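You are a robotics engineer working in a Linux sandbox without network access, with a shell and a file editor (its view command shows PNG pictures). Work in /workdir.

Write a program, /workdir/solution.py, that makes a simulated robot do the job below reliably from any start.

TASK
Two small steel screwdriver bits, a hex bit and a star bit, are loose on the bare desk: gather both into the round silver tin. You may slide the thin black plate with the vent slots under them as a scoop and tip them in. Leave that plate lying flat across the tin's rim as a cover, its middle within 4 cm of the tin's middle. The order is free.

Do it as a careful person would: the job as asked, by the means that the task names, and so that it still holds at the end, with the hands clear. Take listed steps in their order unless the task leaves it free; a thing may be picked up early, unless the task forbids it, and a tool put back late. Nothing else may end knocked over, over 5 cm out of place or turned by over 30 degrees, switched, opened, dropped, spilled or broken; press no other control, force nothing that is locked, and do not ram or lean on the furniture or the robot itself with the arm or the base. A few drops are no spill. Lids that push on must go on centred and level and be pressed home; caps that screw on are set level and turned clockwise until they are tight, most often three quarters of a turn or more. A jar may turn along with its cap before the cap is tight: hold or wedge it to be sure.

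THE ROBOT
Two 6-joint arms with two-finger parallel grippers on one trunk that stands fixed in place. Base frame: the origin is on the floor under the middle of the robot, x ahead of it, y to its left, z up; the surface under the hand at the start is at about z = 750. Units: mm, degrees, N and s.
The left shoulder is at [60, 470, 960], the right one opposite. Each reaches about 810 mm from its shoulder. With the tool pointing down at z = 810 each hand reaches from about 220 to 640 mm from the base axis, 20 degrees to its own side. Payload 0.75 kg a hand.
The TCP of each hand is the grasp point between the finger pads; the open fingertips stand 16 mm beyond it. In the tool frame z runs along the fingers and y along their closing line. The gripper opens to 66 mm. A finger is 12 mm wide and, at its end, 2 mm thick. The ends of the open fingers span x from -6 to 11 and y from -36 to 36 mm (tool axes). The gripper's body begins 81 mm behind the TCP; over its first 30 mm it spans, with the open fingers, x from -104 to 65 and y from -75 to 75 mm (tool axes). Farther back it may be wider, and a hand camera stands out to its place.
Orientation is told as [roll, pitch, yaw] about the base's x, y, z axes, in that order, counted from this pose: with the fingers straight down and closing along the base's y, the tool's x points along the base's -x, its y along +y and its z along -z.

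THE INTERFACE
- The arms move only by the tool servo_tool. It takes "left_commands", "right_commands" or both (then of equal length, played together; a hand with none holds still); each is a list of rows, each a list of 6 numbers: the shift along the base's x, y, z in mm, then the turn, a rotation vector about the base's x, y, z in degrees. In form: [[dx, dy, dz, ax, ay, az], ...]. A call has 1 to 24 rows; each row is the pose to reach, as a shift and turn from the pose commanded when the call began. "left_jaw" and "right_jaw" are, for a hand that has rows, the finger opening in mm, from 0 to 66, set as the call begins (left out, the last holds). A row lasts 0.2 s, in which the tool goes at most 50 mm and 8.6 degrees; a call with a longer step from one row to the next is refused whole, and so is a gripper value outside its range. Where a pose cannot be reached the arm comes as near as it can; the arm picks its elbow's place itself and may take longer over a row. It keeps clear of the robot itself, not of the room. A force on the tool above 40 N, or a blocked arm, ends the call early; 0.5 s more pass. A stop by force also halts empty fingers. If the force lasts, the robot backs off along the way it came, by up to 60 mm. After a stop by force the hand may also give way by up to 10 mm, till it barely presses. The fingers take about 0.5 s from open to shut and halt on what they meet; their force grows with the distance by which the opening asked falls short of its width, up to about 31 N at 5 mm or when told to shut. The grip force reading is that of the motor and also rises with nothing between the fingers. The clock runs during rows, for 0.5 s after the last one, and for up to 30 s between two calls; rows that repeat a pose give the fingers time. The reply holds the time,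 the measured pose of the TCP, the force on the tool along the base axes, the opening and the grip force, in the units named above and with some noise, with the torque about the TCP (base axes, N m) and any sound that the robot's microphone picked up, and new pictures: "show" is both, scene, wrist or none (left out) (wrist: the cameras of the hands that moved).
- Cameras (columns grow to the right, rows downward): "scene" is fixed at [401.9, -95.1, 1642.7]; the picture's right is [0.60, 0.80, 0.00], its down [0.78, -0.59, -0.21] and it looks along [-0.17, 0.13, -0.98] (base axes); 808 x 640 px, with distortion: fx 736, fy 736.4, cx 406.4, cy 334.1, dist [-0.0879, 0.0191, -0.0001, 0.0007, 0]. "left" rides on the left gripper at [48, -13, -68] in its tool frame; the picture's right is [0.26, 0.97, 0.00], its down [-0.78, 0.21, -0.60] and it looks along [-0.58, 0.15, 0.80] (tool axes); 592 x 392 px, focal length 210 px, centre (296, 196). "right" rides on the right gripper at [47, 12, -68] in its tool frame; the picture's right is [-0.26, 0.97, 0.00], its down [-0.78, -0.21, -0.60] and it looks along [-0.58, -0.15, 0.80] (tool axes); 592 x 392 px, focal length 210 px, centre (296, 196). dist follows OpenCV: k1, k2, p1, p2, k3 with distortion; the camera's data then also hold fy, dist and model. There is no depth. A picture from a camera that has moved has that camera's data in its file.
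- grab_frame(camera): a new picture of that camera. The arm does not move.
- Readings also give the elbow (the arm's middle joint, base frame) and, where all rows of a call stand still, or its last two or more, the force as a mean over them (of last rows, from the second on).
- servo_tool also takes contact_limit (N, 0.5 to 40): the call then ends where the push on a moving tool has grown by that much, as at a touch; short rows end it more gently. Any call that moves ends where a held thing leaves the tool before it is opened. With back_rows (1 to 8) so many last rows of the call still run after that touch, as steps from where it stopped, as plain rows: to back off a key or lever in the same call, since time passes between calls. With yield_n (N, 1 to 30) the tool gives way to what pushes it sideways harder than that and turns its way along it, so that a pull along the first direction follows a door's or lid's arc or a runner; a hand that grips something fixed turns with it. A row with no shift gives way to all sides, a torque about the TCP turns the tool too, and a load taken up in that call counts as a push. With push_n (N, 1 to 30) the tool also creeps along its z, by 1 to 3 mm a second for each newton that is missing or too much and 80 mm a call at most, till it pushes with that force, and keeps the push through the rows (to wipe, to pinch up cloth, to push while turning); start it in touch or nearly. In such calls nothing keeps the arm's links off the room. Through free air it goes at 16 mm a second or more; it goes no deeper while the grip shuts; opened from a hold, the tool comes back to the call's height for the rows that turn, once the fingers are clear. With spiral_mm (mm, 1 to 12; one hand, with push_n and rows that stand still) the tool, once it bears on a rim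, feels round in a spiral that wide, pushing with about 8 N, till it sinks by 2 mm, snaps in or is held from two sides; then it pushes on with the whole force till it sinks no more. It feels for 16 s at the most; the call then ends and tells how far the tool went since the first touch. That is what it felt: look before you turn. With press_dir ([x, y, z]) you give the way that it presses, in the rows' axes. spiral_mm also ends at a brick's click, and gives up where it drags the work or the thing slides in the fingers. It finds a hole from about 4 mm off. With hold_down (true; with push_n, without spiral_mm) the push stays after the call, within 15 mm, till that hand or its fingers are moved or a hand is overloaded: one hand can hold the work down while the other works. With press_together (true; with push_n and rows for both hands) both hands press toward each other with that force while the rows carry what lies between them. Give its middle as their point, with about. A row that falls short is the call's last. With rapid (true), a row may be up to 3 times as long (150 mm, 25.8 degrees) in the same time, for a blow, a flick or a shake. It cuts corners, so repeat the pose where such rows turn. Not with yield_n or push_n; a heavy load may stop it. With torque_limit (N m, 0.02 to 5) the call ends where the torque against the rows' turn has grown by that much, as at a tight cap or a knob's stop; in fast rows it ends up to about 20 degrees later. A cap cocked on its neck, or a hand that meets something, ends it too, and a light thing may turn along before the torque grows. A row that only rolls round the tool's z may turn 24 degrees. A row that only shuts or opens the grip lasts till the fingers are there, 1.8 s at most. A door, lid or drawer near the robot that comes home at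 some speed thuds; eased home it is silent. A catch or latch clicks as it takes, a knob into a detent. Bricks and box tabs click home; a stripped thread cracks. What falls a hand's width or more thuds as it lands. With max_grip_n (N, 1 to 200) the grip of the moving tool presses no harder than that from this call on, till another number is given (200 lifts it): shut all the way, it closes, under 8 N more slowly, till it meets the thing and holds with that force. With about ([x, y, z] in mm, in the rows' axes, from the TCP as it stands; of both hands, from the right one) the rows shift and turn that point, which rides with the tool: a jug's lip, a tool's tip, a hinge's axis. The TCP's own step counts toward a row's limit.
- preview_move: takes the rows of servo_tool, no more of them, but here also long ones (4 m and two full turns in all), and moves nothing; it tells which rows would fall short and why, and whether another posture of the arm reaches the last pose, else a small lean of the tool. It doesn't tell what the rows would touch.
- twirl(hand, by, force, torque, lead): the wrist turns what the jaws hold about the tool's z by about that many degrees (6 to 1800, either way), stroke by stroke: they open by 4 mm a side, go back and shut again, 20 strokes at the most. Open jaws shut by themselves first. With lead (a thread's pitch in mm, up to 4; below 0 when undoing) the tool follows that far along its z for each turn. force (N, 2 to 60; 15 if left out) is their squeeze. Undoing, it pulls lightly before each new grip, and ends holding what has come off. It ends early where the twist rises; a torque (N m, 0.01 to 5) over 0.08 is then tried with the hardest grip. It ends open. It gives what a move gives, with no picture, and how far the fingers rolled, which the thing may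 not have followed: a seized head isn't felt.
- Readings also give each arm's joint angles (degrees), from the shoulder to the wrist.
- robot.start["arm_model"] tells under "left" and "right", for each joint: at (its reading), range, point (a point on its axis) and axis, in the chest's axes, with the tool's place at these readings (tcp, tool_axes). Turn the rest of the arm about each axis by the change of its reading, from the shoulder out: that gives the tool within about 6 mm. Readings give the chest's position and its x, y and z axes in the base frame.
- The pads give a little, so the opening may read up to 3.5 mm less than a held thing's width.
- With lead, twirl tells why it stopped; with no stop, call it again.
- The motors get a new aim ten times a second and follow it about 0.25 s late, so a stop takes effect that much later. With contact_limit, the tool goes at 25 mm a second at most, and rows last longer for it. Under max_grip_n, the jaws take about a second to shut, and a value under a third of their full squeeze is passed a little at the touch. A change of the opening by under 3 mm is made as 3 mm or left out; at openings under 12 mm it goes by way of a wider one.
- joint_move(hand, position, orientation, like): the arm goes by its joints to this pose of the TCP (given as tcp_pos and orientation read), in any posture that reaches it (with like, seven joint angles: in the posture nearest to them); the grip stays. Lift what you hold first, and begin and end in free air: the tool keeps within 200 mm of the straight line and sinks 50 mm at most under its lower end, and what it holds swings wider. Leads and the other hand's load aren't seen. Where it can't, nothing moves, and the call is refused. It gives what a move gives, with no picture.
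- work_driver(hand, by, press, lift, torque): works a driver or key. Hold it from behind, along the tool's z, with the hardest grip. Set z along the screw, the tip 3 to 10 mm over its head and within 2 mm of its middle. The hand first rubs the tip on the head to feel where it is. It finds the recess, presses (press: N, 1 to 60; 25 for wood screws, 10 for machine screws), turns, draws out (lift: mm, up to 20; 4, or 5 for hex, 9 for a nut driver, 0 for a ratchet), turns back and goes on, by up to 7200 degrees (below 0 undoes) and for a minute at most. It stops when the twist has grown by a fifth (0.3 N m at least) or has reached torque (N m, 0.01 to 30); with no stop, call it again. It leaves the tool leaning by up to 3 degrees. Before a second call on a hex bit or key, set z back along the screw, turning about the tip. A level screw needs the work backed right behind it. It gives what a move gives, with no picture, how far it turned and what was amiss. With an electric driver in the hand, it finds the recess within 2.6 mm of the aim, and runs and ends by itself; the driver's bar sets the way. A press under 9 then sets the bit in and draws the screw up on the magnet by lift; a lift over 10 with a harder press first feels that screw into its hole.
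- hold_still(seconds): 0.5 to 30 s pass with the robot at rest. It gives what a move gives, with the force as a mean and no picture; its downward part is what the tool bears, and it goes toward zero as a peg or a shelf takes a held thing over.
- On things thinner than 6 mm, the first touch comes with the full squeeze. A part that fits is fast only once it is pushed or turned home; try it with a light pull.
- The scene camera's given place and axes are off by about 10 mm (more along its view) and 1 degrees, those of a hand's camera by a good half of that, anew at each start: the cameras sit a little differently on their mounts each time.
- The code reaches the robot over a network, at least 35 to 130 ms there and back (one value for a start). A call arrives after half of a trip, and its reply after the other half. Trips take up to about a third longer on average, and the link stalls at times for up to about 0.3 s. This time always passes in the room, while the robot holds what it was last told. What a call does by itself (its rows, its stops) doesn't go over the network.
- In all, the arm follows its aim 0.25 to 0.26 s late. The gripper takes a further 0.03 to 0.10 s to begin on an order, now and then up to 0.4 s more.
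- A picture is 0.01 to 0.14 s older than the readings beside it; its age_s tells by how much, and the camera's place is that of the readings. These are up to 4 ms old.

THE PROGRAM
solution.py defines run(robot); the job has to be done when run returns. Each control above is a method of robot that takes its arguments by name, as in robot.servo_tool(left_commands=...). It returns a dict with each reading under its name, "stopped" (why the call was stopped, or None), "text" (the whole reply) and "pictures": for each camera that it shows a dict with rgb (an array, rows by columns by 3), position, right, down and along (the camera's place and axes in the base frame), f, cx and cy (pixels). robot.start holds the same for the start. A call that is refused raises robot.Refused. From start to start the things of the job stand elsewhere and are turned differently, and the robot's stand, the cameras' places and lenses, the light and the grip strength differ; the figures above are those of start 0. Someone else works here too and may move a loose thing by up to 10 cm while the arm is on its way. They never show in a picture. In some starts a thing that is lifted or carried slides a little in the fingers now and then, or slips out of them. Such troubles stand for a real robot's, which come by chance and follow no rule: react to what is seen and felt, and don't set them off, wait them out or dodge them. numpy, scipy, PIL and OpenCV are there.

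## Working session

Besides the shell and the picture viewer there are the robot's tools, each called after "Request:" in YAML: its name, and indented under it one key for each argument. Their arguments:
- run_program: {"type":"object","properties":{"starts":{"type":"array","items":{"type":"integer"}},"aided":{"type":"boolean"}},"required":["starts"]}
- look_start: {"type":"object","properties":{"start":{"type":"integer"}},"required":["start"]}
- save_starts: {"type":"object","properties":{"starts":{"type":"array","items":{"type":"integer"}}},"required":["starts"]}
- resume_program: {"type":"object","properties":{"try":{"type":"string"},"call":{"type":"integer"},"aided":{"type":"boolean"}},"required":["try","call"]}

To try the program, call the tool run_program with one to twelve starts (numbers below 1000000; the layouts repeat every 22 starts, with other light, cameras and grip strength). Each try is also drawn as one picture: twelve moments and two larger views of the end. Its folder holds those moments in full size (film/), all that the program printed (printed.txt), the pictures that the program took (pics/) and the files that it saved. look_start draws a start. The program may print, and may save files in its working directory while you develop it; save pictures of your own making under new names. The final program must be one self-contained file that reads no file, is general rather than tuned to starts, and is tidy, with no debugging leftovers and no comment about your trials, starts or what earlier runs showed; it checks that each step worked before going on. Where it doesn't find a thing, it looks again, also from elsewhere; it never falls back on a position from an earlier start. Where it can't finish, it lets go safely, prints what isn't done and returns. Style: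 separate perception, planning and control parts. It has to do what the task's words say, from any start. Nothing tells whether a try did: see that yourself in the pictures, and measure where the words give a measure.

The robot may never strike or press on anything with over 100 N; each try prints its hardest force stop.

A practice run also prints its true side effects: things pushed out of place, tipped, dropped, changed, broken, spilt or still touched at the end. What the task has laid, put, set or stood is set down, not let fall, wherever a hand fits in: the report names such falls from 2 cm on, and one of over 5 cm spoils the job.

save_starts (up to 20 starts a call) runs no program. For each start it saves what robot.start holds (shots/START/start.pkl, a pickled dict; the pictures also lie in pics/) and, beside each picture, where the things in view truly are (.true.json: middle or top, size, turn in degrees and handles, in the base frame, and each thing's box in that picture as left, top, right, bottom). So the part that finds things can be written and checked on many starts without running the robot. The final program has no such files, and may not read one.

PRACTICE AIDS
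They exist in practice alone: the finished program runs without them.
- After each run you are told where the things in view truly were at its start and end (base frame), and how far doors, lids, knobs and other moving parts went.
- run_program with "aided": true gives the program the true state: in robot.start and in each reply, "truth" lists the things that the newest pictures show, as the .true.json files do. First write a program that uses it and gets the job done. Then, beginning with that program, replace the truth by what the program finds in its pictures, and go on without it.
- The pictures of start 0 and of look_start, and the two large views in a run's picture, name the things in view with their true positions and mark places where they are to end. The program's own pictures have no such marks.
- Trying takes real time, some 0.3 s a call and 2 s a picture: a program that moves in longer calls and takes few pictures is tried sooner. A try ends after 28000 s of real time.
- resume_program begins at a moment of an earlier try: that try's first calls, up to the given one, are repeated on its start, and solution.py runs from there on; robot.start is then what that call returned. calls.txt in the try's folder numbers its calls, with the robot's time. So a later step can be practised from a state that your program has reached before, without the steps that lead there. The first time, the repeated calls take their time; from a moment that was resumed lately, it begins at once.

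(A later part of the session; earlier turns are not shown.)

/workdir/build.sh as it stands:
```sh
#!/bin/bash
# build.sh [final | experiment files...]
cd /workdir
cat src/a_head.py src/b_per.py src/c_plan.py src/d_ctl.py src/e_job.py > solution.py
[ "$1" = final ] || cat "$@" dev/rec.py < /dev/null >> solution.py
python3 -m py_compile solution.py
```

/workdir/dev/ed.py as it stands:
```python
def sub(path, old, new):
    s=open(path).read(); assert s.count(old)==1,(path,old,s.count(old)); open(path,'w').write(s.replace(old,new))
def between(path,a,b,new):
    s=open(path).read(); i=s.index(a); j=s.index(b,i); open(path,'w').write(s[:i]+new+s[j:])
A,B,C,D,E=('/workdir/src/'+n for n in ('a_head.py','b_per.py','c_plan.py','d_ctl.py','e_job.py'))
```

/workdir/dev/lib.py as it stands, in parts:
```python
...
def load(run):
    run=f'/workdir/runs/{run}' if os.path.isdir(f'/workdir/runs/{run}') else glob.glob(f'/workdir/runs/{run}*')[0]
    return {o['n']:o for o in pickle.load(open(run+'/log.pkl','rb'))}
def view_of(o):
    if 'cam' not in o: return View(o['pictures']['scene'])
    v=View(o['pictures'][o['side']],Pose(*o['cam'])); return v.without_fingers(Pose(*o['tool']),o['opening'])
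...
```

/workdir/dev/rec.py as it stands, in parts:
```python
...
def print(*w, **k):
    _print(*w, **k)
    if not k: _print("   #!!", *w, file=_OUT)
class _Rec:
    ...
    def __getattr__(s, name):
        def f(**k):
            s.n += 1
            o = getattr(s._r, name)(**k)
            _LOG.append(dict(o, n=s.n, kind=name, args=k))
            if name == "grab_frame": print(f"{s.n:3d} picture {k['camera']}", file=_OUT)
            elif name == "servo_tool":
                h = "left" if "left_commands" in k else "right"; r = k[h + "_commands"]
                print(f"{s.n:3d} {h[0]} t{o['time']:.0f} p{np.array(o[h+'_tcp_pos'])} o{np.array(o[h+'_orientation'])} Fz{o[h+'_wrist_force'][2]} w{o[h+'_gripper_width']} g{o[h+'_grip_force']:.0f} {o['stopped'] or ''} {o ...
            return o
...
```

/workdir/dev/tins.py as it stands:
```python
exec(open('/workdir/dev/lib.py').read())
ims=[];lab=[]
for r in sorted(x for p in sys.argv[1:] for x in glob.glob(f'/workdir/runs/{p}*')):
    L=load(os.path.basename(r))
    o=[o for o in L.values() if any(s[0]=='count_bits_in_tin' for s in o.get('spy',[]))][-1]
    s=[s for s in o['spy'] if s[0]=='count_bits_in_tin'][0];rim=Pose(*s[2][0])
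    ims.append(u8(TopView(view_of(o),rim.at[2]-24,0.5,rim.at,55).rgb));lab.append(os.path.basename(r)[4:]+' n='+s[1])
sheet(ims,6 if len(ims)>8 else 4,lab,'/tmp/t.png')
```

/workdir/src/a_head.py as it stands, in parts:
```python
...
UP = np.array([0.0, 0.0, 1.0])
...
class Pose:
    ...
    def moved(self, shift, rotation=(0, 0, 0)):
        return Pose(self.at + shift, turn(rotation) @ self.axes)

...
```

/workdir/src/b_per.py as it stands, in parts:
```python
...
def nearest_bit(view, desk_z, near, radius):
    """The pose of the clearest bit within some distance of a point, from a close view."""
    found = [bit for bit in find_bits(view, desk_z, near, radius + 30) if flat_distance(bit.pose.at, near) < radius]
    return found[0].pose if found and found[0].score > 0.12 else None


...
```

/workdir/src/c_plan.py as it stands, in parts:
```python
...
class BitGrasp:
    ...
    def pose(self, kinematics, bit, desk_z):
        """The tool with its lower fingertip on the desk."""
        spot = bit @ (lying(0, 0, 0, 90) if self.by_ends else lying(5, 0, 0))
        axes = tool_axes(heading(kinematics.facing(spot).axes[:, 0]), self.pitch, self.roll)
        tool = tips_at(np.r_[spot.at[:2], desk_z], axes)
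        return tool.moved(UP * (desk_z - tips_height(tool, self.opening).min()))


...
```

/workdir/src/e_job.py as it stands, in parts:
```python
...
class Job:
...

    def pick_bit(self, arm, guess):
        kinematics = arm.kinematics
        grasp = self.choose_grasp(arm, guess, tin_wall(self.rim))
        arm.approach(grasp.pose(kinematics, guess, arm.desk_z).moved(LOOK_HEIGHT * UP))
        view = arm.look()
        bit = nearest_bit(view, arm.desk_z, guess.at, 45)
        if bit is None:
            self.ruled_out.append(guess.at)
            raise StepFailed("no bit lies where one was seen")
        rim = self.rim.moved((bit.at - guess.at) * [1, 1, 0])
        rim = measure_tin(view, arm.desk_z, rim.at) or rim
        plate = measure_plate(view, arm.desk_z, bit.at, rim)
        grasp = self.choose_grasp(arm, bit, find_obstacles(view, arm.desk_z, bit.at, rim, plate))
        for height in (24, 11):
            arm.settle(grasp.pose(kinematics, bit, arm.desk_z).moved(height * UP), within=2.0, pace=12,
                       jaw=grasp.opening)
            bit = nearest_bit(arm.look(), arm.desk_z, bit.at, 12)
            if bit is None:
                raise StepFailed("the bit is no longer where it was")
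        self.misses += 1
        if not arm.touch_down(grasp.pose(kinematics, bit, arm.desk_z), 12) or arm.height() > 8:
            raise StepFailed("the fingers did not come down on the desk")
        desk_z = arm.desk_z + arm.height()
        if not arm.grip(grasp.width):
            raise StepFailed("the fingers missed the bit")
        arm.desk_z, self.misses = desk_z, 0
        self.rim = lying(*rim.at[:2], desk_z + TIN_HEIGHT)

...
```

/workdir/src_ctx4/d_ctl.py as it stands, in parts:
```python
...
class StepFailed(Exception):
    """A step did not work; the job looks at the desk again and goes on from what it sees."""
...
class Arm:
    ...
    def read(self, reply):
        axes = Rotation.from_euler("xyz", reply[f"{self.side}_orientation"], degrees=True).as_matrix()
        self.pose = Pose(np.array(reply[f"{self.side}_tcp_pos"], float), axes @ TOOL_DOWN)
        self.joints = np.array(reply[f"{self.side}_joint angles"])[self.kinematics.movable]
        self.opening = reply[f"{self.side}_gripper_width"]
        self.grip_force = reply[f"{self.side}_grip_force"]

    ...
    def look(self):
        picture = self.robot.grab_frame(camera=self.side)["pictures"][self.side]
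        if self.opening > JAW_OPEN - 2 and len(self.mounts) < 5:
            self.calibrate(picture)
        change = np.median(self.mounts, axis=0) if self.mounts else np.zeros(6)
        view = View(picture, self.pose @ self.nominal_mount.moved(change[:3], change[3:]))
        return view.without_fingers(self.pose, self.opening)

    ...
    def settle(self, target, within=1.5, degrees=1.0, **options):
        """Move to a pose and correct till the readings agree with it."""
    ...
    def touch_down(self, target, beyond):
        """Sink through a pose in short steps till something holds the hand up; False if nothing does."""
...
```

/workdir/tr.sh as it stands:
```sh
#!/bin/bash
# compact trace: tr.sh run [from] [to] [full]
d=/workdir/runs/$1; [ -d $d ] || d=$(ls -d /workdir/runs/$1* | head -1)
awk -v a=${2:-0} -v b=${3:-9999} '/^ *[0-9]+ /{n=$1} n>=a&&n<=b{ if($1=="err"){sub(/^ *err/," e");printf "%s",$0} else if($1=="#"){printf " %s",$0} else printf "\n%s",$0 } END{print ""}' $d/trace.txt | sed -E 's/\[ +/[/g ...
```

View /tmp/m.png

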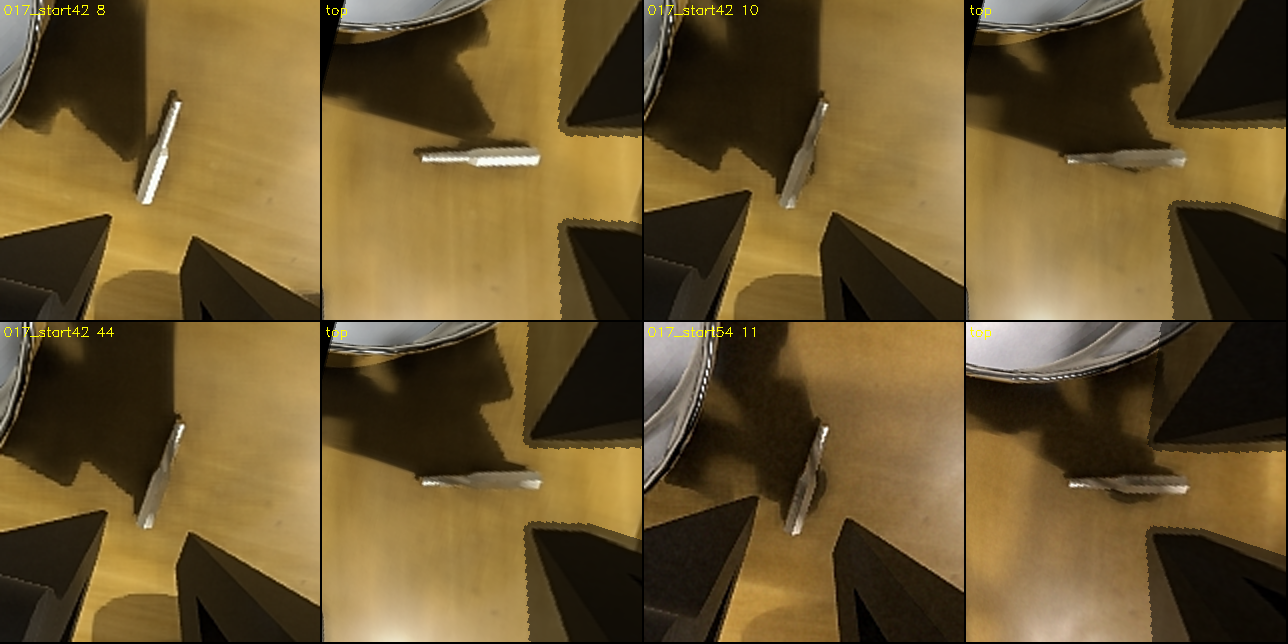

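```bash
cd /workdir && cat > /tmp/e.py <<'EOF'
exec(open('dev/ed.py').read())
between(E,'        for height in (24, 11):','        if not arm.touch_down(grasp.pose','''        self.misses += 1
        bit = self.close_in(arm, grasp, bit)
''')
sub(E,'''    def pick_bit(self, arm, guess):''','''    def close_in(self, arm, grasp, bit):
        """Come down over a bit in stages and measure it anew; the fingers' shadow may hide it in one of them."""
        first = bit
        for height in (24, 11):
            arm.settle(grasp.pose(arm.kinematics, bit, arm.desk_z).moved(height * UP), within=2.0, pace=12,
                       jaw=grasp.opening)
            bit = nearest_bit(arm.look(), arm.desk_z, bit.at, 12) or bit
        if bit is first:
            raise StepFailed("the bit is no longer where it was")
        return bit

    def pick_bit(self, arm, guess):''')
EOF
python3 /tmp/e.py; sed -n '/def close_in/,/def put_bit/p' src/e_job.py; ./build.sh
```

```text
    def close_in(self, arm, grasp, bit):
        """Come down over a bit in stages and measure it anew; the fingers' shadow may hide it in one of them."""
        first = bit
        for height in (24, 11):
            arm.settle(grasp.pose(arm.kinematics, bit, arm.desk_z).moved(height * UP), within=2.0, pace=12,
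                       jaw=grasp.opening)
            bit = nearest_bit(arm.look(), arm.desk_z, bit.at, 12) or bit
        if bit is first:
            raise StepFailed("the bit is no longer where it was")
        return bit

    def pick_bit(self, arm, guess):
        kinematics = arm.kinematics
        grasp = self.choose_grasp(arm, guess, tin_wall(self.rim))
        arm.approach(grasp.pose(kinematics, guess, arm.desk_z).moved(LOOK_HEIGHT * UP))
        view = arm.look()
        bit = nearest_bit(view, arm.desk_z, guess.at, 45)
        if bit is None:
            self.ruled_out.append(guess.at)
            raise StepFailed("no bit lies where one was seen")
        rim = self.rim.moved((bit.at - guess.at) * [1, 1, 0])
        rim = measure_tin(view, arm.desk_z, rim.at) or rim
        plate = measure_plate(view, arm.desk_z, bit.at, rim)
        grasp = self.choose_grasp(arm, bit, find_obstacles(view, arm.desk_z, bit.at, rim, plate))
        self.misses += 1
        bit = self.close_in(arm, grasp, bit)
        if not arm.touch_down(grasp.pose(kinematics, bit, arm.desk_z), 12) or arm.height() > 8:
            raise StepFailed("the fingers did not come down on the desk")
        desk_z = arm.desk_z + arm.height()
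        if not arm.grip(grasp.width):
            raise StepFailed("the fingers missed the bit")
        arm.desk_z, self.misses = desk_z, 0
        self.rim = lying(*rim.at[:2], desk_z + TIN_HEIGHT)

    def put_bit_in_tin(self, arm):
```

Request:
run_program:
  starts: [46,47,48,49,50,51,52,55]

```text
start 46: the program ran to its end; ended at 152 s after 103 calls; force stops 0; side effects: none; picture: runs/018_start46/film.png
truly, at the start (base frame, mm): hex bit middle [496.0, -90.0, 752.0], turned -90.0 degrees; screw tin middle [395.0, -37.0, 764.0], turned -34.0 degrees; star bit middle [466.0, 100.0, 752.0], turned -90.0 degrees; memory cover middle [400.0, 180.0, 751.0], turned -90.0 degrees; stickered netbook left touchpad button middle [502.0, 271.0, 775.0], slid to -0.0 (shut 0.0, open 1.0); rubber pad middle [425.0, -43.0, 753.0], turned 51.0 degrees; dusting brush middle [468.0, -181.0, 756.0], turned 23.0 degrees; stickered netbook lid middle [598.0, 268.0, 782.0], turned to -0.0 degrees (shut 0.0, open 115.0); stickered netbook top cover middle [593.0, 267.0, 765.0], turned -80.0 degrees; plain netbook right touchpad button middle [354.0, 443.0, 775.0], slid to -0.0 (shut 0.0, open 1.0); toothbrush middle [492.0, -233.0, 756.0], turned 21.0 degrees; stickered netbook middle [605.0, 269.0, 762.0], turned -80.0 degrees; plain netbook left touchpad button middle [335.0, 478.0, 775.0], slid to -0.0 (shut 0.0, open 1.0)
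truly, at the end (base frame, mm): screw tin middle [395.0, -37.0, 764.0], turned -33.0 degrees; memory cover middle [393.0, -38.0, 778.0], turned -93.0 degrees; plain netbook top cover middle [415.0, 499.0, 765.0], turned -61.0 degrees; plain netbook middle [420.0, 502.0, 761.0], turned -61.0 degrees; spare netbook keyboard middle [435.0, -480.0, 752.0], turned -86.0 degrees; toothbrush middle [492.0, -233.0, 756.0], turned 21.0 degrees; dusting brush middle [468.0, -181.0, 756.0], turned 23.0 degrees
truly, parts that move: stickered netbook left touchpad button slides from 0 (shut) to 1 (open) mm: -0 at the start, -0 to -0 on the way, -0 at the end; stickered netbook lid turns from 0 (shut) to 115 (open) degrees: -0 at the start, -0 to -0 on the way, -0 at the end; plain netbook right touchpad button slides from 0 (shut) to 1 (open) mm: -0 at the start, -0 to -0 on the way, -0 at the end; plain netbook left touchpad button slides from 0 (shut) to 1 (open) mm: -0 at the start, -0 to -0 on the way, -0 at the end; plain netbook lid turns from 0 (shut) to 115 (open) degrees: 134.3 at the start, 134.3 to 134.3 on the way, 134.3 at the end; parts box lid turns from 0 (shut) to 105 (open) degrees: -0 at the start, -0 to -0 on the way, -0 at the end; power supply switch turns from -12 (shut) to 12 (open) degrees: -12 at the start, -12 to -12 on the way, -12 at the end; voltage dial turns from 0 (shut) to 240 (open) degrees: 0 at the start, 0 to 0 on the way, 0 at the end

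start 47: the program ran to its end; ended at 140 s after 95 calls; force stops 0; side effects: none; picture: runs/018_start47/film.png
truly, at the start (base frame, mm): hex bit middle [446.0, -140.0, 752.0], turned -90.0 degrees; screw tin middle [338.0, -22.0, 764.0], turned 91.0 degrees; star bit middle [416.0, 50.0, 752.0], turned -90.0 degrees; memory cover middle [350.0, 130.0, 751.0], turned -90.0 degrees; stickered netbook right touchpad button middle [459.0, 182.0, 775.0], slid to -0.0 (shut 0.0, open 1.0); stickered netbook left touchpad button middle [452.0, 221.0, 775.0], slid to -0.0 (shut 0.0, open 1.0); stickered netbook lid middle [548.0, 218.0, 782.0], turned to -0.0 degrees (shut 0.0, open 115.0); stickered netbook top cover middle [543.0, 217.0, 765.0], turned -80.0 degrees; stickered netbook middle [555.0, 219.0, 762.0], turned -80.0 degrees; rubber pad middle [326.0, 6.0, 753.0], turned 176.0 degrees; plain netbook right touchpad button middle [304.0, 393.0, 775.0], slid to -0.0 (shut 0.0, open 1.0); plain netbook left touchpad button middle [285.0, 428.0, 775.0], slid to -0.0 (shut 0.0, open 1.0); plain netbook top cover middle [365.0, 449.0, 765.0], turned -61.0 degrees; plain netbook middle [370.0, 452.0, 761.0], turned -61.0 degrees; dusting brush middle [418.0, -231.0, 756.0], turned 23.0 degrees; plain netbook lid middle [498.0, 522.0, 843.0], turned to 134.3 degrees (shut 0.0, open 115.0)
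truly, at the end (base frame, mm): screw tin middle [338.0, -22.0, 764.0], turned 91.0 degrees; memory cover middle [339.0, -22.0, 778.0], turned -92.0 degrees; plain netbook top cover middle [365.0, 449.0, 765.0], turned -61.0 degrees; plain netbook middle [370.0, 452.0, 761.0], turned -61.0 degrees; spare netbook keyboard middle [385.0, -530.0, 752.0], turned -86.0 degrees; toothbrush middle [442.0, -283.0, 756.0], turned 21.0 degrees; stickered netbook left touchpad button middle [452.0, 221.0, 775.0], slid to -0.0 (shut 0.0, open 1.0); dusting brush middle [418.0, -231.0, 756.0], turned 23.0 degrees; stickered netbook right touchpad button middle [459.0, 182.0, 775.0], slid to -0.0 (shut 0.0, open 1.0); long flat screwdriver middle [484.0, -316.0, 763.0], turned 30.0 degrees; stickered netbook lid middle [548.0, 218.0, 782.0], turned to -0.0 degrees (shut 0.0, open 115.0); stickered netbook top cover middle [543.0, 217.0, 765.0], turned -80.0 degrees; stickered netbook middle [555.0, 219.0, 762.0], turned -80.0 degrees
truly, parts that move: stickered netbook right touchpad button slides from 0 (shut) to 1 (open) mm: -0 at the start, -0 to -0 on the way, -0 at the end; stickered netbook left touchpad button slides from 0 (shut) to 1 (open) mm: -0 at the start, -0 to -0 on the way, -0 at the end; stickered netbook lid turns from 0 (shut) to 115 (open) degrees: -0 at the start, -0 to -0 on the way, -0 at the end; plain netbook right touchpad button slides from 0 (shut) to 1 (open) mm: -0 at the start, -0 to -0 on the way, -0 at the end; plain netbook left touchpad button slides from 0 (shut) to 1 (open) mm: -0 at the start, -0 to -0 on the way, -0 at the end; plain netbook lid turns from 0 (shut) to 115 (open) degrees: 134.3 at the start, 134.3 to 134.3 on the way, 134.3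 at the end; power supply switch turns from -12 (shut) to 12 (open) degrees: -12 at the start, -12 to -12 on the way, -12 at the end

start 48: the program ran to its end; ended at 193 s after 140 calls; force stops 0; side effects: none; picture: runs/018_start48/film.png
truly, at the start (base frame, mm): hex bit middle [496.0, -40.0, 752.0], turned -90.0 degrees; screw tin middle [429.0, 39.0, 764.0], turned 29.0 degrees; star bit middle [466.0, 150.0, 752.0], turned -90.0 degrees; memory cover middle [400.0, 230.0, 751.0], turned -90.0 degrees; dusting brush middle [468.0, -131.0, 756.0], turned 23.0 degrees; rubber pad middle [448.0, 62.0, 753.0], turned 114.0 degrees; toothbrush middle [492.0, -183.0, 756.0], turned 21.0 degrees; stickered netbook right touchpad button middle [509.0, 282.0, 775.0], slid to -0.0 (shut 0.0, open 1.0); stickered netbook left touchpad button middle [502.0, 321.0, 775.0], slid to -0.0 (shut 0.0, open 1.0); long flat screwdriver middle [534.0, -216.0, 763.0], turned 30.0 degrees; stickered netbook lid middle [598.0, 318.0, 782.0], turned to -0.0 degrees (shut 0.0, open 115.0); stickered netbook top cover middle [593.0, 317.0, 765.0], turned -80.0 degrees; plain netbook right touchpad button middle [354.0, 493.0, 775.0], slid to -0.0 (shut 0.0, open 1.0); stickered netbook middle [605.0, 319.0, 762.0], turned -80.0 degrees; charging plug middle [686.0, -110.0, 756.0], turned 8.0 degrees; plain netbook left touchpad button middle [335.0, 528.0, 775.0], slid to -0.0 (shut 0.0, open 1.0)
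truly, at the end (base frame, mm): screw tin middle [430.0, 38.0, 764.0], turned 28.0 degrees; memory cover middle [430.0, 38.0, 778.0], turned -76.0 degrees; plain netbook right touchpad button middle [354.0, 493.0, 775.0], slid to -0.0 (shut 0.0, open 1.0); plain netbook left touchpad button middle [335.0, 528.0, 775.0], slid to -0.0 (shut 0.0, open 1.0); plain netbook top cover middle [415.0, 549.0, 765.0], turned -61.0 degrees; spare netbook keyboard middle [435.0, -430.0, 752.0], turned -86.0 degrees; plain netbook middle [420.0, 552.0, 761.0], turned -61.0 degrees; plain netbook power button middle [528.0, 490.0, 776.0], slid to -0.0 (shut 0.0, open 1.0); toothbrush middle [492.0, -183.0, 756.0], turned 21.0 degrees; plain netbook lid middle [548.0, 622.0, 843.0], turned to 134.3 degrees (shut 0.0, open 115.0); stickered netbook top cover middle [593.0, 317.0, 765.0], turned -80.0 degrees; stickered netbook lid middle [598.0, 318.0, 782.0], turned to -0.0 degrees (shut 0.0, open 115.0)
truly, parts that move: stickered netbook right touchpad button slides from 0 (shut) to 1 (open) mm: -0 at the start, -0 to -0 on the way, -0 at the end; stickered netbook left touchpad button slides from 0 (shut) to 1 (open) mm: -0 at the start, -0 to -0 on the way, -0 at the end; stickered netbook lid turns from 0 (shut) to 115 (open) degrees: -0 at the start, -0 to -0 on the way, -0 at the end; plain netbook right touchpad button slides from 0 (shut) to 1 (open) mm: -0 at the start, -0 to -0 on the way, -0 at the end; plain netbook left touchpad button slides from 0 (shut) to 1 (open) mm: -0 at the start, -0 to -0 on the way, -0 at the end; plain netbook power button slides from 0 (shut) to 1 (open) mm: -0 at the start, -0 to -0 on the way, -0 at the end; plain netbook lid turns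 from 0 (shut) to 115 (open) degrees: 134.3 at the start, 134.3 to 134.3 on the way, 134.3 at the end; power supply switch turns from -12 (shut) to 12 (open) degrees: -12 at the start, -12 to -12 on the way, -12 at the end
Trying again: the left arm was stopped: stopped in row 5 (left hand): the held thing left the tool; the commanded pose is now the measured one.

start 49: the program ran to its end; ended at 145 s after 101 calls; force stops 0; side effects: none; picture: runs/018_start49/film.png
truly, at the start (base frame, mm): hex bit middle [446.0, -140.0, 752.0], turned -90.0 degrees; screw tin middle [377.0, -37.0, 764.0], turned -5.0 degrees; star bit middle [416.0, 50.0, 752.0], turned -90.0 degrees; memory cover middle [350.0, 130.0, 751.0], turned -90.0 degrees; dusting brush middle [418.0, -231.0, 756.0], turned 23.0 degrees; toothbrush middle [442.0, -283.0, 756.0], turned 21.0 degrees; stickered netbook right touchpad button middle [459.0, 181.0, 775.0], slid to -0.0 (shut 0.0, open 1.0); stickered netbook left touchpad button middle [452.0, 221.0, 775.0], slid to -0.0 (shut 0.0, open 1.0); long flat screwdriver middle [484.0, -316.0, 763.0], turned 30.0 degrees; rubber pad middle [406.0, -28.0, 753.0], turned 81.0 degrees; stickered netbook lid middle [548.0, 218.0, 782.0], turned to -0.0 degrees (shut 0.0, open 115.0); stickered netbook top cover middle [543.0, 217.0, 765.0], turned -80.0 degrees; plain netbook right touchpad button middle [304.0, 393.0, 775.0], slid to -0.0 (shut 0.0, open 1.0); stickered netbook middle [555.0, 219.0, 762.0], turned -80.0 degrees; charging plug middle [636.0, -210.0, 756.0], turned 8.0 degrees; plain netbook left touchpad button middle [285.0, 428.0, 775.0], slid to -0.0 (shut 0.0, open 1.0)
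truly, at the end (base frame, mm): screw tin middle [377.0, -38.0, 764.0], turned -5.0 degrees; memory cover middle [377.0, -40.0, 778.0], turned -85.0 degrees; plain netbook left touchpad button middle [285.0, 428.0, 775.0], slid to -0.0 (shut 0.0, open 1.0); plain netbook right touchpad button middle [304.0, 393.0, 775.0], slid to -0.0 (shut 0.0, open 1.0); plain netbook top cover middle [365.0, 449.0, 765.0], turned -61.0 degrees; plain netbook middle [370.0, 452.0, 761.0], turned -61.0 degrees; spare netbook keyboard middle [385.0, -530.0, 752.0], turned -86.0 degrees; plain netbook power button middle [478.0, 389.0, 776.0], slid to -0.0 (shut 0.0, open 1.0); plain netbook lid middle [498.0, 522.0, 843.0], turned to 134.3 degrees (shut 0.0, open 115.0); toothbrush middle [442.0, -283.0, 756.0], turned 21.0 degrees; stickered netbook left touchpad button middle [452.0, 221.0, 775.0], slid to -0.0 (shut 0.0, open 1.0); dusting brush middle [418.0, -231.0, 756.0], turned 23.0 degrees; stickered netbook right touchpad button middle [459.0, 181.0, 775.0], slid to -0.0 (shut 0.0, open 1.0); long flat screwdriver middle [484.0, -316.0, 763.0], turned 30.0 degrees; stickered netbook lid middle [548.0, 218.0, 782.0], turned to -0.0 degrees (shut 0.0, open 115.0); stickered netbook top cover middle [543.0, 217.0, 765.0], turned -80.0 degrees
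truly, parts that move: stickered netbook right touchpad button slides from 0 (shut) to 1 (open) mm: -0 at the start, -0 to -0 on the way, -0 at the end; stickered netbook left touchpad button slides from 0 (shut) to 1 (open) mm: -0 at the start, -0 to -0 on the way, -0 at the end; stickered netbook lid turns from 0 (shut) to 115 (open) degrees: -0 at the start, -0 to -0 on the way, -0 at the end; plain netbook right touchpad button slides from 0 (shut) to 1 (open) mm: -0 at the start, -0 to -0 on the way, -0 at the end; plain netbook left touchpad button slides from 0 (shut) to 1 (open) mm: -0 at the start, -0 to -0 on the way, -0 at the end; plain netbook lid turns from 0 (shut) to 115 (open) degrees: 134.3 at the start, 134.3 to 134.3 on the way, 134.3 at the end; plain netbook power button slides from 0 (shut) to 1 (open) mm: -0 at the start, -0 to -0 on the way, -0 at the end

start 50: the program ran to its end; ended at 176 s after 126 calls; force stops 1, the hardest at 40 N; side effects: none; picture: runs/018_start50/film.png
truly, at the start (base frame, mm): hex bit middle [446.0, -90.0, 752.0], turned -90.0 degrees; screw tin middle [364.0, -46.0, 764.0], turned -133.0 degrees; star bit middle [416.0, 100.0, 752.0], turned -90.0 degrees; memory cover middle [350.0, 180.0, 751.0], turned -90.0 degrees; dusting brush middle [418.0, -181.0, 756.0], turned 23.0 degrees; toothbrush middle [442.0, -233.0, 756.0], turned 21.0 degrees; long flat screwdriver middle [484.0, -266.0, 763.0], turned 30.0 degrees; stickered netbook right touchpad button middle [459.0, 231.0, 775.0], slid to -0.0 (shut 0.0, open 1.0); charging plug middle [636.0, -160.0, 756.0], turned 8.0 degrees; stickered netbook lid middle [548.0, 268.0, 782.0], turned to -0.0 degrees (shut 0.0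, open 115.0); stickered netbook top cover middle [543.0, 267.0, 765.0], turned -80.0 degrees; spare netbook keyboard middle [385.0, -480.0, 752.0], turned -86.0 degrees; stickered netbook middle [555.0, 269.0, 762.0], turned -80.0 degrees
truly, at the end (base frame, mm): hex bit middle [358.0, -55.0, 754.0], turned -91.0 degrees; screw tin middle [365.0, -47.0, 764.0], turned -133.0 degrees; memory cover middle [369.0, -46.0, 778.0], turned -77.0 degrees; plain netbook right touchpad button middle [304.0, 443.0, 775.0], slid to -0.0 (shut 0.0, open 1.0); plain netbook left touchpad button middle [285.0, 478.0, 775.0], slid to -0.0 (shut 0.0, open 1.0); plain netbook top cover middle [365.0, 499.0, 765.0], turned -61.0 degrees; plain netbook middle [370.0, 502.0, 761.0], turned -61.0 degrees; spare netbook keyboard middle [385.0, -480.0, 752.0], turned -86.0 degrees; plain netbook power button middle [478.0, 439.0, 776.0], slid to -0.0 (shut 0.0, open 1.0); toothbrush middle [442.0, -233.0, 756.0], turned 21.0 degrees; plain netbook lid middle [498.0, 572.0, 843.0], turned to 134.3 degrees (shut 0.0, open 115.0); dusting brush middle [418.0, -181.0, 756.0], turned 23.0 degrees; stickered netbook lid middle [548.0, 268.0, 782.0], turned to -0.0 degrees (shut 0.0, open 115.0); stickered netbook top cover middle [543.0, 267.0, 765.0], turned -80.0 degrees; stickered netbook middle [555.0, 269.0, 762.0], turned -80.0 degrees; long flat screwdriver middle [484.0, -266.0, 763.0], turned 30.0 degrees
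truly, parts that move: stickered netbook right touchpad button slides from 0 (shut) to 1 (open) mm: -0 at the start, -0 to -0 on the way, -0 at the end; stickered netbook lid turns from 0 (shut) to 115 (open) degrees: -0 at the start, -0 to -0 on the way, -0 at the end; plain netbook right touchpad button slides from 0 (shut) to 1 (open) mm: -0 at the start, -0 to -0 on the way, -0 at the end; plain netbook left touchpad button slides from 0 (shut) to 1 (open) mm: -0 at the start, -0 to -0 on the way, -0 at the end; plain netbook power button slides from 0 (shut) to 1 (open) mm: -0 at the start, -0 to -0 on the way, -0 at the end; plain netbook lid turns from 0 (shut) to 115 (open) degrees: 134.3 at the start, 134.3 to 134.3 on the way, 134.3 at the end; parts box lid turns from 0 (shut) to 105 (open) degrees: -0 at the start, -0 to -0 on the way, -0 at the end; power supply switch turns from -12 (shut) to 12 (open) degrees: -12 at the start, -12 to -12 on the way, -12 at the end
Trying again: the left arm was stopped: stopped in row 1 (left hand): the force on the tool passed its limit at 40 N (the readings are from after the stop); the commanded pose is now the measured one.

start 51: the program ran to its end; ended at 145 s after 102 calls; force stops 0; side effects: none; picture: runs/018_start51/film.png
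truly, at the start (base frame, mm): hex bit middle [446.0, -140.0, 752.0], turned -90.0 degrees; screw tin middle [341.0, -27.0, 764.0], turned -24.0 degrees; star bit middle [416.0, 50.0, 752.0], turned -90.0 degrees; memory cover middle [350.0, 130.0, 751.0], turned -90.0 degrees; dusting brush middle [418.0, -231.0, 756.0], turned 23.0 degrees; toothbrush middle [442.0, -283.0, 756.0], turned 21.0 degrees; rubber pad middle [371.0, -28.0, 753.0], turned 61.0 degrees; long flat screwdriver middle [484.0, -316.0, 763.0], turned 30.0 degrees; charging plug middle [636.0, -210.0, 756.0], turned 8.0 degrees; plain netbook right touchpad button middle [304.0, 393.0, 775.0], slid to -0.0 (shut 0.0, open 1.0); stickered netbook lid middle [548.0, 218.0, 782.0], turned to -0.0 degrees (shut 0.0, open 115.0); stickered netbook top cover middle [543.0, 217.0, 765.0], turned -80.0 degrees; stickered netbook middle [555.0, 219.0, 762.0], turned -80.0 degrees; plain netbook left touchpad button middle [285.0, 428.0, 775.0], slid to -0.0 (shut 0.0, open 1.0); plain netbook top cover middle [365.0, 449.0, 765.0], turned -61.0 degrees; plain netbook middle [370.0, 452.0, 761.0], turned -61.0 degrees
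truly, at the end (base frame, mm): screw tin middle [341.0, -27.0, 764.0], turned -24.0 degrees; memory cover middle [341.0, -30.0, 778.0], turned -96.0 degrees; plain netbook left touchpad button middle [285.0, 428.0, 775.0], slid to -0.0 (shut 0.0, open 1.0); plain netbook right touchpad button middle [304.0, 393.0, 775.0], slid to -0.0 (shut 0.0, open 1.0); plain netbook top cover middle [365.0, 449.0, 765.0], turned -61.0 degrees; plain netbook middle [370.0, 452.0, 761.0], turned -61.0 degrees; spare netbook keyboard middle [385.0, -530.0, 752.0], turned -86.0 degrees; plain netbook lid middle [498.0, 522.0, 843.0], turned to 134.3 degrees (shut 0.0, open 115.0); plain netbook power button middle [478.0, 389.0, 776.0], slid to -0.0 (shut 0.0, open 1.0); toothbrush middle [442.0, -283.0, 756.0], turned 21.0 degrees; stickered netbook left touchpad button middle [452.0, 221.0, 775.0], slid to -0.0 (shut 0.0, open 1.0); dusting brush middle [418.0, -231.0, 756.0], turned 23.0 degrees; stickered netbook right touchpad button middle [459.0, 181.0, 775.0], slid to -0.0 (shut 0.0, open 1.0); long flat screwdriver middle [484.0, -316.0, 763.0], turned 30.0 degrees; stickered netbook lid middle [548.0, 218.0, 782.0], turned to -0.0 degrees (shut 0.0, open 115.0); stickered netbook top cover middle [543.0, 217.0, 765.0], turned -80.0 degrees
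truly, parts that move: plain netbook right touchpad button slides from 0 (shut) to 1 (open) mm: -0 at the start, -0 to -0 on the way, -0 at the end; stickered netbook lid turns from 0 (shut) to 115 (open) degrees: -0 at the start, -0 to -0 on the way, -0 at the end; plain netbook left touchpad button slides from 0 (shut) to 1 (open) mm: -0 at the start, -0 to -0 on the way, -0 at the end; plain netbook lid turns from 0 (shut) to 115 (open) degrees: 134.3 at the start, 134.3 to 134.3 on the way, 134.3 at the end; power supply switch turns from -12 (shut) to 12 (open) degrees: -12 at the start, -12 to -12 on the way, -12 at the end; plain netbook power button slides from 0 (shut) to 1 (open) mm: -0 at the start, -0 to -0 on the way, -0 at the end; stickered netbook left touchpad button slides from 0 (shut) to 1 (open) mm: -0 at the start, -0 to -0 on the way, -0 at the end; stickered netbook right touchpad button slides from 0 (shut) to 1 (open) mm: -0 at the start, -0 to -0 on the way, -0 at the end

start 52: the program ran to its end; ended at 152 s after 103 calls; force stops 0; side effects: none; picture: runs/018_start52/film.png
truly, at the start (base frame, mm): hex bit middle [446.0, -140.0, 752.0], turned -90.0 degrees; screw tin middle [425.0, -61.0, 764.0], turned 92.0 degrees; star bit middle [416.0, 50.0, 752.0], turned -90.0 degrees; memory cover middle [350.0, 130.0, 751.0], turned -90.0 degrees; dusting brush middle [418.0, -231.0, 756.0], turned 23.0 degrees; toothbrush middle [442.0, -283.0, 756.0], turned 21.0 degrees; rubber pad middle [413.0, -33.0, 753.0], turned 177.0 degrees; long flat screwdriver middle [484.0, -316.0, 763.0], turned 30.0 degrees; stickered netbook right touchpad button middle [459.0, 181.0, 775.0], slid to -0.0 (shut 0.0,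 open 1.0); charging plug middle [636.0, -210.0, 756.0], turned 8.0 degrees; stickered netbook left touchpad button middle [452.0, 221.0, 775.0], slid to -0.0 (shut 0.0, open 1.0); plain netbook right touchpad button middle [304.0, 393.0, 775.0], slid to -0.0 (shut 0.0, open 1.0); stickered netbook lid middle [548.0, 218.0, 782.0], turned to -0.0 degrees (shut 0.0, open 115.0); stickered netbook top cover middle [543.0, 217.0, 765.0], turned -80.0 degrees; spare netbook keyboard middle [385.0, -530.0, 752.0], turned -86.0 degrees; plain netbook left touchpad button middle [285.0, 428.0, 775.0], slid to -0.0 (shut 0.0, open 1.0)
truly, at the end (base frame, mm): screw tin middle [425.0, -61.0, 764.0], turned 92.0 degrees; star bit middle [418.0, -71.0, 754.0], turned -144.0 degrees; memory cover middle [424.0, -63.0, 778.0], turned -66.0 degrees; plain netbook left touchpad button middle [285.0, 428.0, 775.0], slid to -0.0 (shut 0.0, open 1.0); plain netbook right touchpad button middle [304.0, 393.0, 775.0], slid to -0.0 (shut 0.0, open 1.0); plain netbook top cover middle [365.0, 449.0, 765.0], turned -61.0 degrees; plain netbook middle [370.0, 452.0, 761.0], turned -61.0 degrees; spare netbook keyboard middle [385.0, -530.0, 752.0], turned -86.0 degrees; plain netbook lid middle [498.0, 522.0, 843.0], turned to 134.3 degrees (shut 0.0, open 115.0); plain netbook power button middle [478.0, 389.0, 776.0], slid to -0.0 (shut 0.0, open 1.0); toothbrush middle [442.0, -283.0, 756.0], turned 21.0 degrees; stickered netbook left touchpad button middle [452.0, 221.0, 775.0], slid to -0.0 (shut 0.0, open 1.0); dusting brush middle [418.0, -231.0, 756.0], turned 23.0 degrees; stickered netbook right touchpad button middle [459.0, 181.0, 775.0], slid to -0.0 (shut 0.0, open 1.0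); long flat screwdriver middle [484.0, -316.0, 763.0], turned 30.0 degrees; stickered netbook lid middle [548.0, 218.0, 782.0], turned to -0.0 degrees (shut 0.0, open 115.0)
truly, parts that move: stickered netbook right touchpad button slides from 0 (shut) to 1 (open) mm: -0 at the start, -0 to -0 on the way, -0 at the end; stickered netbook left touchpad button slides from 0 (shut) to 1 (open) mm: -0 at the start, -0 to -0 on the way, -0 at the end; plain netbook right touchpad button slides from 0 (shut) to 1 (open) mm: -0 at the start, -0 to -0 on the way, -0 at the end; stickered netbook lid turns from 0 (shut) to 115 (open) degrees: -0 at the start, -0 to -0 on the way, -0 at the end; plain netbook left touchpad button slides from 0 (shut) to 1 (open) mm: -0 at the start, -0 to -0 on the way, -0 at the end; plain netbook power button slides from 0 (shut) to 1 (open) mm: -0 at the start, -0 to -0 on the way, -0 at the end; plain netbook lid turns from 0 (shut) to 115 (open) degrees: 134.3 at the start, 134.3 to 134.3 on the way, 134.3 at the end; power supply switch turns from -12 (shut) to 12 (open) degrees: -12 at the start, -12 to -12 on the way, -12 at the end

start 55: the program crashed; ended at 92 s after 60 calls; force stops 0; side effects: none; picture: runs/018_start55/film.png
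truly, at the start (base frame, mm): hex bit middle [446.0, -140.0, 752.0], turned -90.0 degrees; screw tin middle [407.0, -19.0, 764.0], turned 92.0 degrees; star bit middle [416.0, 50.0, 752.0], turned -90.0 degrees; memory cover middle [350.0, 130.0, 751.0], turned -90.0 degrees; dusting brush middle [418.0, -231.0, 756.0], turned 23.0 degrees; toothbrush middle [442.0, -283.0, 756.0], turned 21.0 degrees; rubber pad middle [395.0, 9.0, 753.0], turned 177.0 degrees; long flat screwdriver middle [484.0, -316.0, 763.0], turned 30.0 degrees; stickered netbook lid middle [548.0, 218.0, 782.0], turned to -0.0 degrees (shut 0.0, open 115.0); stickered netbook top cover middle [543.0, 217.0, 765.0], turned -80.0 degrees; stickered netbook middle [555.0, 219.0, 762.0], turned -80.0 degrees; plain netbook right touchpad button middle [304.0, 393.0, 775.0], slid to -0.0 (shut 0.0, open 1.0); charging plug middle [636.0, -210.0, 756.0], turned 8.0 degrees; plain netbook power button middle [478.0, 389.0, 776.0], slid to -0.0 (shut 0.0, open 1.0); plain netbook left touchpad button middle [285.0, 428.0, 775.0], slid to -0.0 (shut 0.0, open 1.0); plain netbook top cover middle [365.0, 449.0, 765.0], turned -61.0 degrees
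truly, at the end (base frame, mm): hex bit middle [428.0, -42.0, 754.0], turned 138.0 degrees; screw tin middle [407.0, -19.0, 764.0], turned 92.0 degrees; star bit middle [422.0, -5.0, 754.0], turned 39.0 degrees; memory cover middle [350.0, 130.0, 751.0], turned -90.0 degrees; plain netbook right touchpad button middle [304.0, 393.0, 775.0], slid to -0.0 (shut 0.0, open 1.0); plain netbook top cover middle [365.0, 449.0, 765.0], turned -61.0 degrees; plain netbook middle [370.0, 452.0, 761.0], turned -61.0 degrees; spare netbook keyboard middle [385.0, -530.0, 752.0], turned -86.0 degrees; plain netbook power button middle [478.0, 389.0, 776.0], slid to -0.0 (shut 0.0, open 1.0); plain netbook lid middle [498.0, 522.0, 843.0], turned to 134.3 degrees (shut 0.0, open 115.0); toothbrush middle [442.0, -283.0, 756.0], turned 21.0 degrees; stickered netbook left touchpad button middle [452.0, 221.0, 775.0], slid to -0.0 (shut 0.0, open 1.0); dusting brush middle [418.0, -231.0, 756.0], turned 23.0 degrees; stickered netbook right touchpad button middle [459.0, 181.0, 775.0], slid to -0.0 (shut 0.0, open 1.0); long flat screwdriver middle [484.0, -316.0, 763.0], turned 30.0 degrees; stickered netbook lid middle [548.0, 218.0, 782.0], turned to -0.0 degrees (shut 0.0, open 115.0)
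truly, parts that move: stickered netbook lid turns from 0 (shut) to 115 (open) degrees: -0 at the start, -0 to -0 on the way, -0 at the end; plain netbook right touchpad button slides from 0 (shut) to 1 (open) mm: -0 at the start, -0 to -0 on the way, -0 at the end; plain netbook power button slides from 0 (shut) to 1 (open) mm: -0 at the start, -0 to -0 on the way, -0 at the end; plain netbook left touchpad button slides from 0 (shut) to 1 (open) mm: -0 at the start, -0 to -0 on the way, -0 at the end; plain netbook lid turns from 0 (shut) to 115 (open) degrees: 134.3 at the start, 134.3 to 134.3 on the way, 134.3 at the end; stickered netbook left touchpad button slides from 0 (shut) to 1 (open) mm: -0 at the start, -0 to -0 on the way, -0 at the end; stickered netbook right touchpad button slides from 0 (shut) to 1 (open) mm: -0 at the start, -0 to -0 on the way, -0 at the end
Traceback (most recent call last):
  File "solution.py", line 1511, in run
    try: _run(_Rec(robot))
         ~~~~^^^^^^^^^^^^^
  File "solution.py", line 1455, in run
    Job(robot).run()
    ~~~~~~~~~~~~~~^^
  File "solution.py", line 1447, in run
    if not self.persist(self.gather_bits):
           ~~~~~~~~~~~~^^^^^^^^^^^^^^^^^^
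  File "solution.py", line 1429, in persist
    if step():
       ~~~~^^
  File "solution.py", line 1201, in gather_bits
    self.inspect_tin(self.clear_for(self.arms[self.rim.at[1] < 0]))
                                    ~~~~~~~~~^^^^^^^^^^^^^^^^^^^^
TypeError: list indices must be integers or slices, not numpy.bool
```

```bash
cd /workdir && ./tr.sh 018_start50 0 999 full | grep -B14 -A2 '#!!' | cut -c1-170; ./tr.sh 018_start55 | grep -E 'count|fit_rim' | cut -c1-200; python3 dev/tins.py 018
```

```text
 66 picture left # track_plate [349.9 178.8 747]] 107/107
 67 l p[348.8 178 783.3] o[4.6 -16 -102.6] Fz6.8 w66.1 e [0.6 0.8 0]
 68 picture left # track_plate [347.1 177 746.6]] 109/109
 69 l p[346.1 175.7 769.5] o[5.1 -16.2 -103.1] Fz6.4 w66.1 e [0.6 0.3 0.6]
 70 l p[345 175.8 768] o[4.6 -15.8 -102.9] Fz3.3 w66.1 e [-0.5 0.4 -0.9]
 71 picture left # track_plate [345.6 175 746.7]] 113/113
 72 l p[345.9 173.9 765.9] o[4.7 -16.1 -102.9] Fz6.7 w66.1 e [0.9 -1.9 0.4]
 73 l p[346 173.6 764.6] o[4.8 -16.2 -102.9] Fz7.1 w66.1 e [0.1 -0.3 1.2]
 74 l p[346 173.6 763] o[4.8 -16.2 -103.1] Fz11.6 w66.1 e [0 0 0.9]
 75 l p[346 173.4 763] o[5 -16.3 -103.6] Fz20.3 w66.1 e [0 -0.2 2.5]
 76 l p[346.1 173.3 763] o[5 -16.3 -103.7] Fz25.3 w66.1 e [0.1 -0.1 2.5]
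 77 l p[346.1 173.3 763] o[5 -16.3 -103.7] Fz20.7 w66.1 
 78 picture left # track_plate [345.5 174.8 746.5]] 110/110 # grip error [2.2 0 0.4]
 79 l p[345 171.7 762.8] o[4.5 -16.8 -102.6] Fz-0.1 w54.2 g24 stopped in row 1 (left hand): the force on the tool passed its limit at 40 N (the readings are from after th
 #!! Trying again: the left arm was stopped: stopped in row 1 (left hand): the force on the tool passed its limit at 40 N (the readings are from after the stop); the comm
 80 l p[344.5 172.2 762.8] o[4.5 -16.6 -103.1] Fz2.1 w56.3 e [-0.5 0.5 2.5]
 81 l p[344.7 172.1 762.8] o[4.6 -16.6 -103.5] Fz9.3 w56.3 e [0.2 -0.1 2.5]
 6 picture left # find_bits [[416.8 51.1 752] y-1 s0.43] # find_tin [403 -15.8 777] y0 s0.64 # fit_rim [405.6 -17.8 777.8] y0 n[0.6 -1] 85/91 # find_plate [352.8 133.1 751.5]] y89 n[-0.3 -0.7] # plan_
 24 picture left # find_tin [403.6 -17.8 777.8] y0 s0.43 # fit_rim [406.8 -17.8 778.2] y0 n[1.5 -0.3] 65/70
 29 picture left # find_tin [408.8 -15.8 777.8] y0 s0.93 # fit_rim [406.7 -17.7 778.7] y0 n[0.7 -1.5] 112/117 # count_bits_in_tin 1
 34 picture right # find_bits [[445 -141.1 752] y-0 s0.43] # find_tin [401 -32.7 777] y0 s0.16 # fit_rim [409.1 -16.2 773.1] y-0 n[0.3 0.2] 24/27 # find_plate [489 -237.1 751.5]] y110 s0.11 # measure_
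 53 picture right # find_tin [407.1 -24.2 778.4] y0 s0.50 # fit_rim [405.9 -22.4 778.7] y0 n[3.4 -0.2] 75/75
 58 picture right # find_tin [405.9 -22.4 778.4] y0 s0.90 # fit_rim [405.4 -22.2 778.5] y0 n[3 -3] 120/120 # count_bits_in_tin 1
```

View /tmp/t.png

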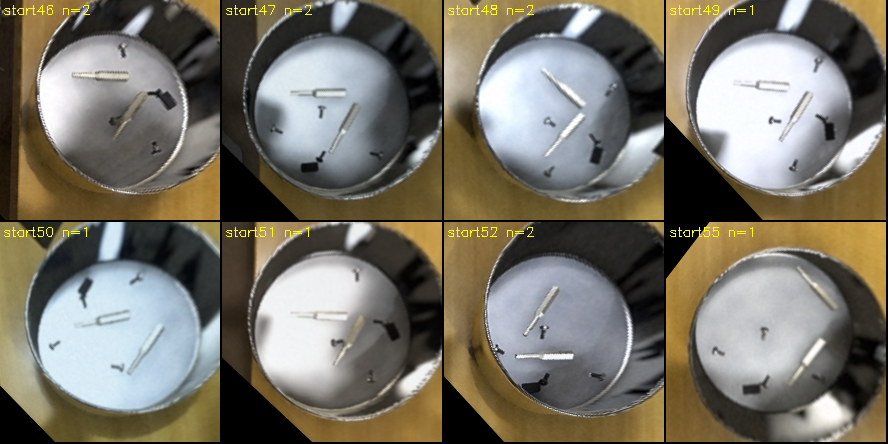

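```bash
cd /workdir && cat > /tmp/a.py <<'EOF'
exec(open('dev/lib.py').read())
data=[]
for r in sorted(glob.glob('runs/01[278]_*')):
    L=load(r[5:]);out=[];rel=0
    for n,o in L.items():
        if o['kind']=='servo_tool':
            h='left' if 'left_commands' in o['args'] else 'right';j=o['args'].get(h+'_jaw')
            if j in (0,47,21) and not np.any(o['args'][h+'_commands']):
                prev=[p for p in (L[k] for k in range(n-12,n)) if p['kind']=='servo_tool'][-6:]
                out.append(f"{'B' if j<30 else 'P'}{[round(p[h+'_wrist_force'][2]) for p in prev[-5:]]}->{np.round(o[h+'_wrist_force']).astype(int).tolist()}".replace(' ',''))
            if j==15 and o[h+'_tcp_pos'][2]<785 and L[n-1].get(h+'_grip_force',0)>4: rel+=1
        for s in o.get('spy',[]):
            if s[0]=='count_bits_in_tin':
                v=view_of(o);data.append((r[5:],n,rel,int(s[1]),dict(o['pictures'][o['side']]),o['cam'],o['tool'],o['opening'],s[2][0]))
    print(r[9:],*out[:4])
pickle.dump(data,open('dev/tins.pkl','wb'));print(len(data),[(d[0][9:],d[2],d[3]) for d in data if d[2]!=d[3]])
EOF
python3 /tmp/a.py
```

```text
start3 B[4,4,6,9,13]->[4,-3,12] B[5,5,4,7,10]->[-1,-3,10] P[6,5,5,7,13]->[-11,9,11]
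start4 B[4,4,6,7,10]->[-9,8,10] B[-9,2,6,7,10]->[-15,-18,7] B[5,5,5,9,11]->[-11,6,10] P[5,5,6,8,16]->[-12,5,16]
start5 B[6,5,8,12,15]->[-7,7,12] B[6,4,6,8,11]->[-3,-4,12] P[5,6,6,12,16]->[3,-1,15]
start6 B[6,2,5,9,11]->[-15,-13,8] B[6,5,5,9,12]->[-14,17,12] P[5,6,10,14,22]->[-4,7,20]
start7 B[3,4,4,9,11]->[6,-7,9] B[4,5,7,10,12]->[-2,0,11] P[6,5,6,11,16]->[0,2,17]
start8 B[4,4,4,6,11]->[-16,-11,8] B[2,4,5,8,9]->[-13,13,8] P[-10,6,6,10,17]->[-1,1,0] P[5,6,6,13,17]->[-6,6,12]
start40 B[4,5,7,10,13]->[-5,3,9] B[4,4,5,8,9]->[17,12,10] P[6,6,7,12,7]->[-1,2,7]
start41 B[4,5,9,12,14]->[-11,13,11] B[5,4,7,11,13]->[-7,-5,11] P[5,5,11,15,12]->[3,0,11] P[6,6,11,15,12]->[2,1,11]
start42 B[4,6,7,8,11]->[-14,18,10] B[6,5,7,10,14]->[-11,-9,10] P[7,7,10,15,9]->[-8,7,7]
start43 B[4,4,6,8,11]->[-6,6,8] B[5,4,4,7,9]->[-8,-8,8] P[6,6,11,14,11]->[-1,1,8] P[6,5,10,15,10]->[-5,5,8]
start44 B[5,5,5,8,11]->[5,-4,11] B[4,4,6,8,12]->[-9,-9,9] P[6,6,10,15,11]->[-6,7,8]
start45 B[5,4,4,9,13]->[-12,-7,10] B[4,4,8,10,12]->[-16,16,11] P[10,15,20,16,19]->[-5,4,13]
start53 B[5,5,8,11,15]->[-4,2,12] B[5,5,6,8,11]->[-4,-5,10] P[12,18,15,15,17]->[-1,1,16]
start54 B[5,4,5,7,13]->[-12,12,8] B[4,5,5,8,10]->[-15,-12,10] P[5,7,13,17,13]->[-5,5,11]
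start46 B[4,5,9,9,12]->[-18,16,10] B[5,4,5,7,10]->[-12,-12,8] P[7,6,10,17,11]->[-2,3,10]
start47 B[4,3,3,8,12]->[1,-1,11] B[5,5,6,11,14]->[-4,-7,12] P[5,5,11,16,14]->[0,-1,13]
start48 B[4,4,6,9,13]->[-16,12,11] B[5,5,7,8,12]->[-12,-15,9] P[6,9,16,12,8]->[-4,3,9] P[5,10,14,20,16]->[-1,1,15]
start49 B[-6,3,7,8,11]->[-12,12,8] B[5,5,5,9,12]->[-11,-10,10] P[6,8,14,18,13]->[-7,8,12]
start50 B[5,5,8,10,13]->[-6,8,15] B[5,4,7,11,13]->[8,10,11] P[7,12,20,25,21]->[-2,0,0] P[7,6,12,19,14]->[-4,5,13]
start51 B[5,6,8,10,12]->[7,-7,12] B[-5,4,7,11,12]->[-10,-7,9] P[5,4,9,16,11]->[0,-1,10]
start52 B[4,5,5,9,12]->[3,3,11] B[4,4,6,10,13]->[-11,11,8] P[6,7,10,15,11]->[-6,2,6]
start55 B[5,5,8,11,12]->[-8,11,12] B[5,5,5,10,12]->[9,10,12]
74 [('40', 2, 1), ('44', 2, 1), ('49', 2, 1), ('50', 2, 1), ('50', 2, 1), ('51', 2, 1), ('55', 2, 1)]
```

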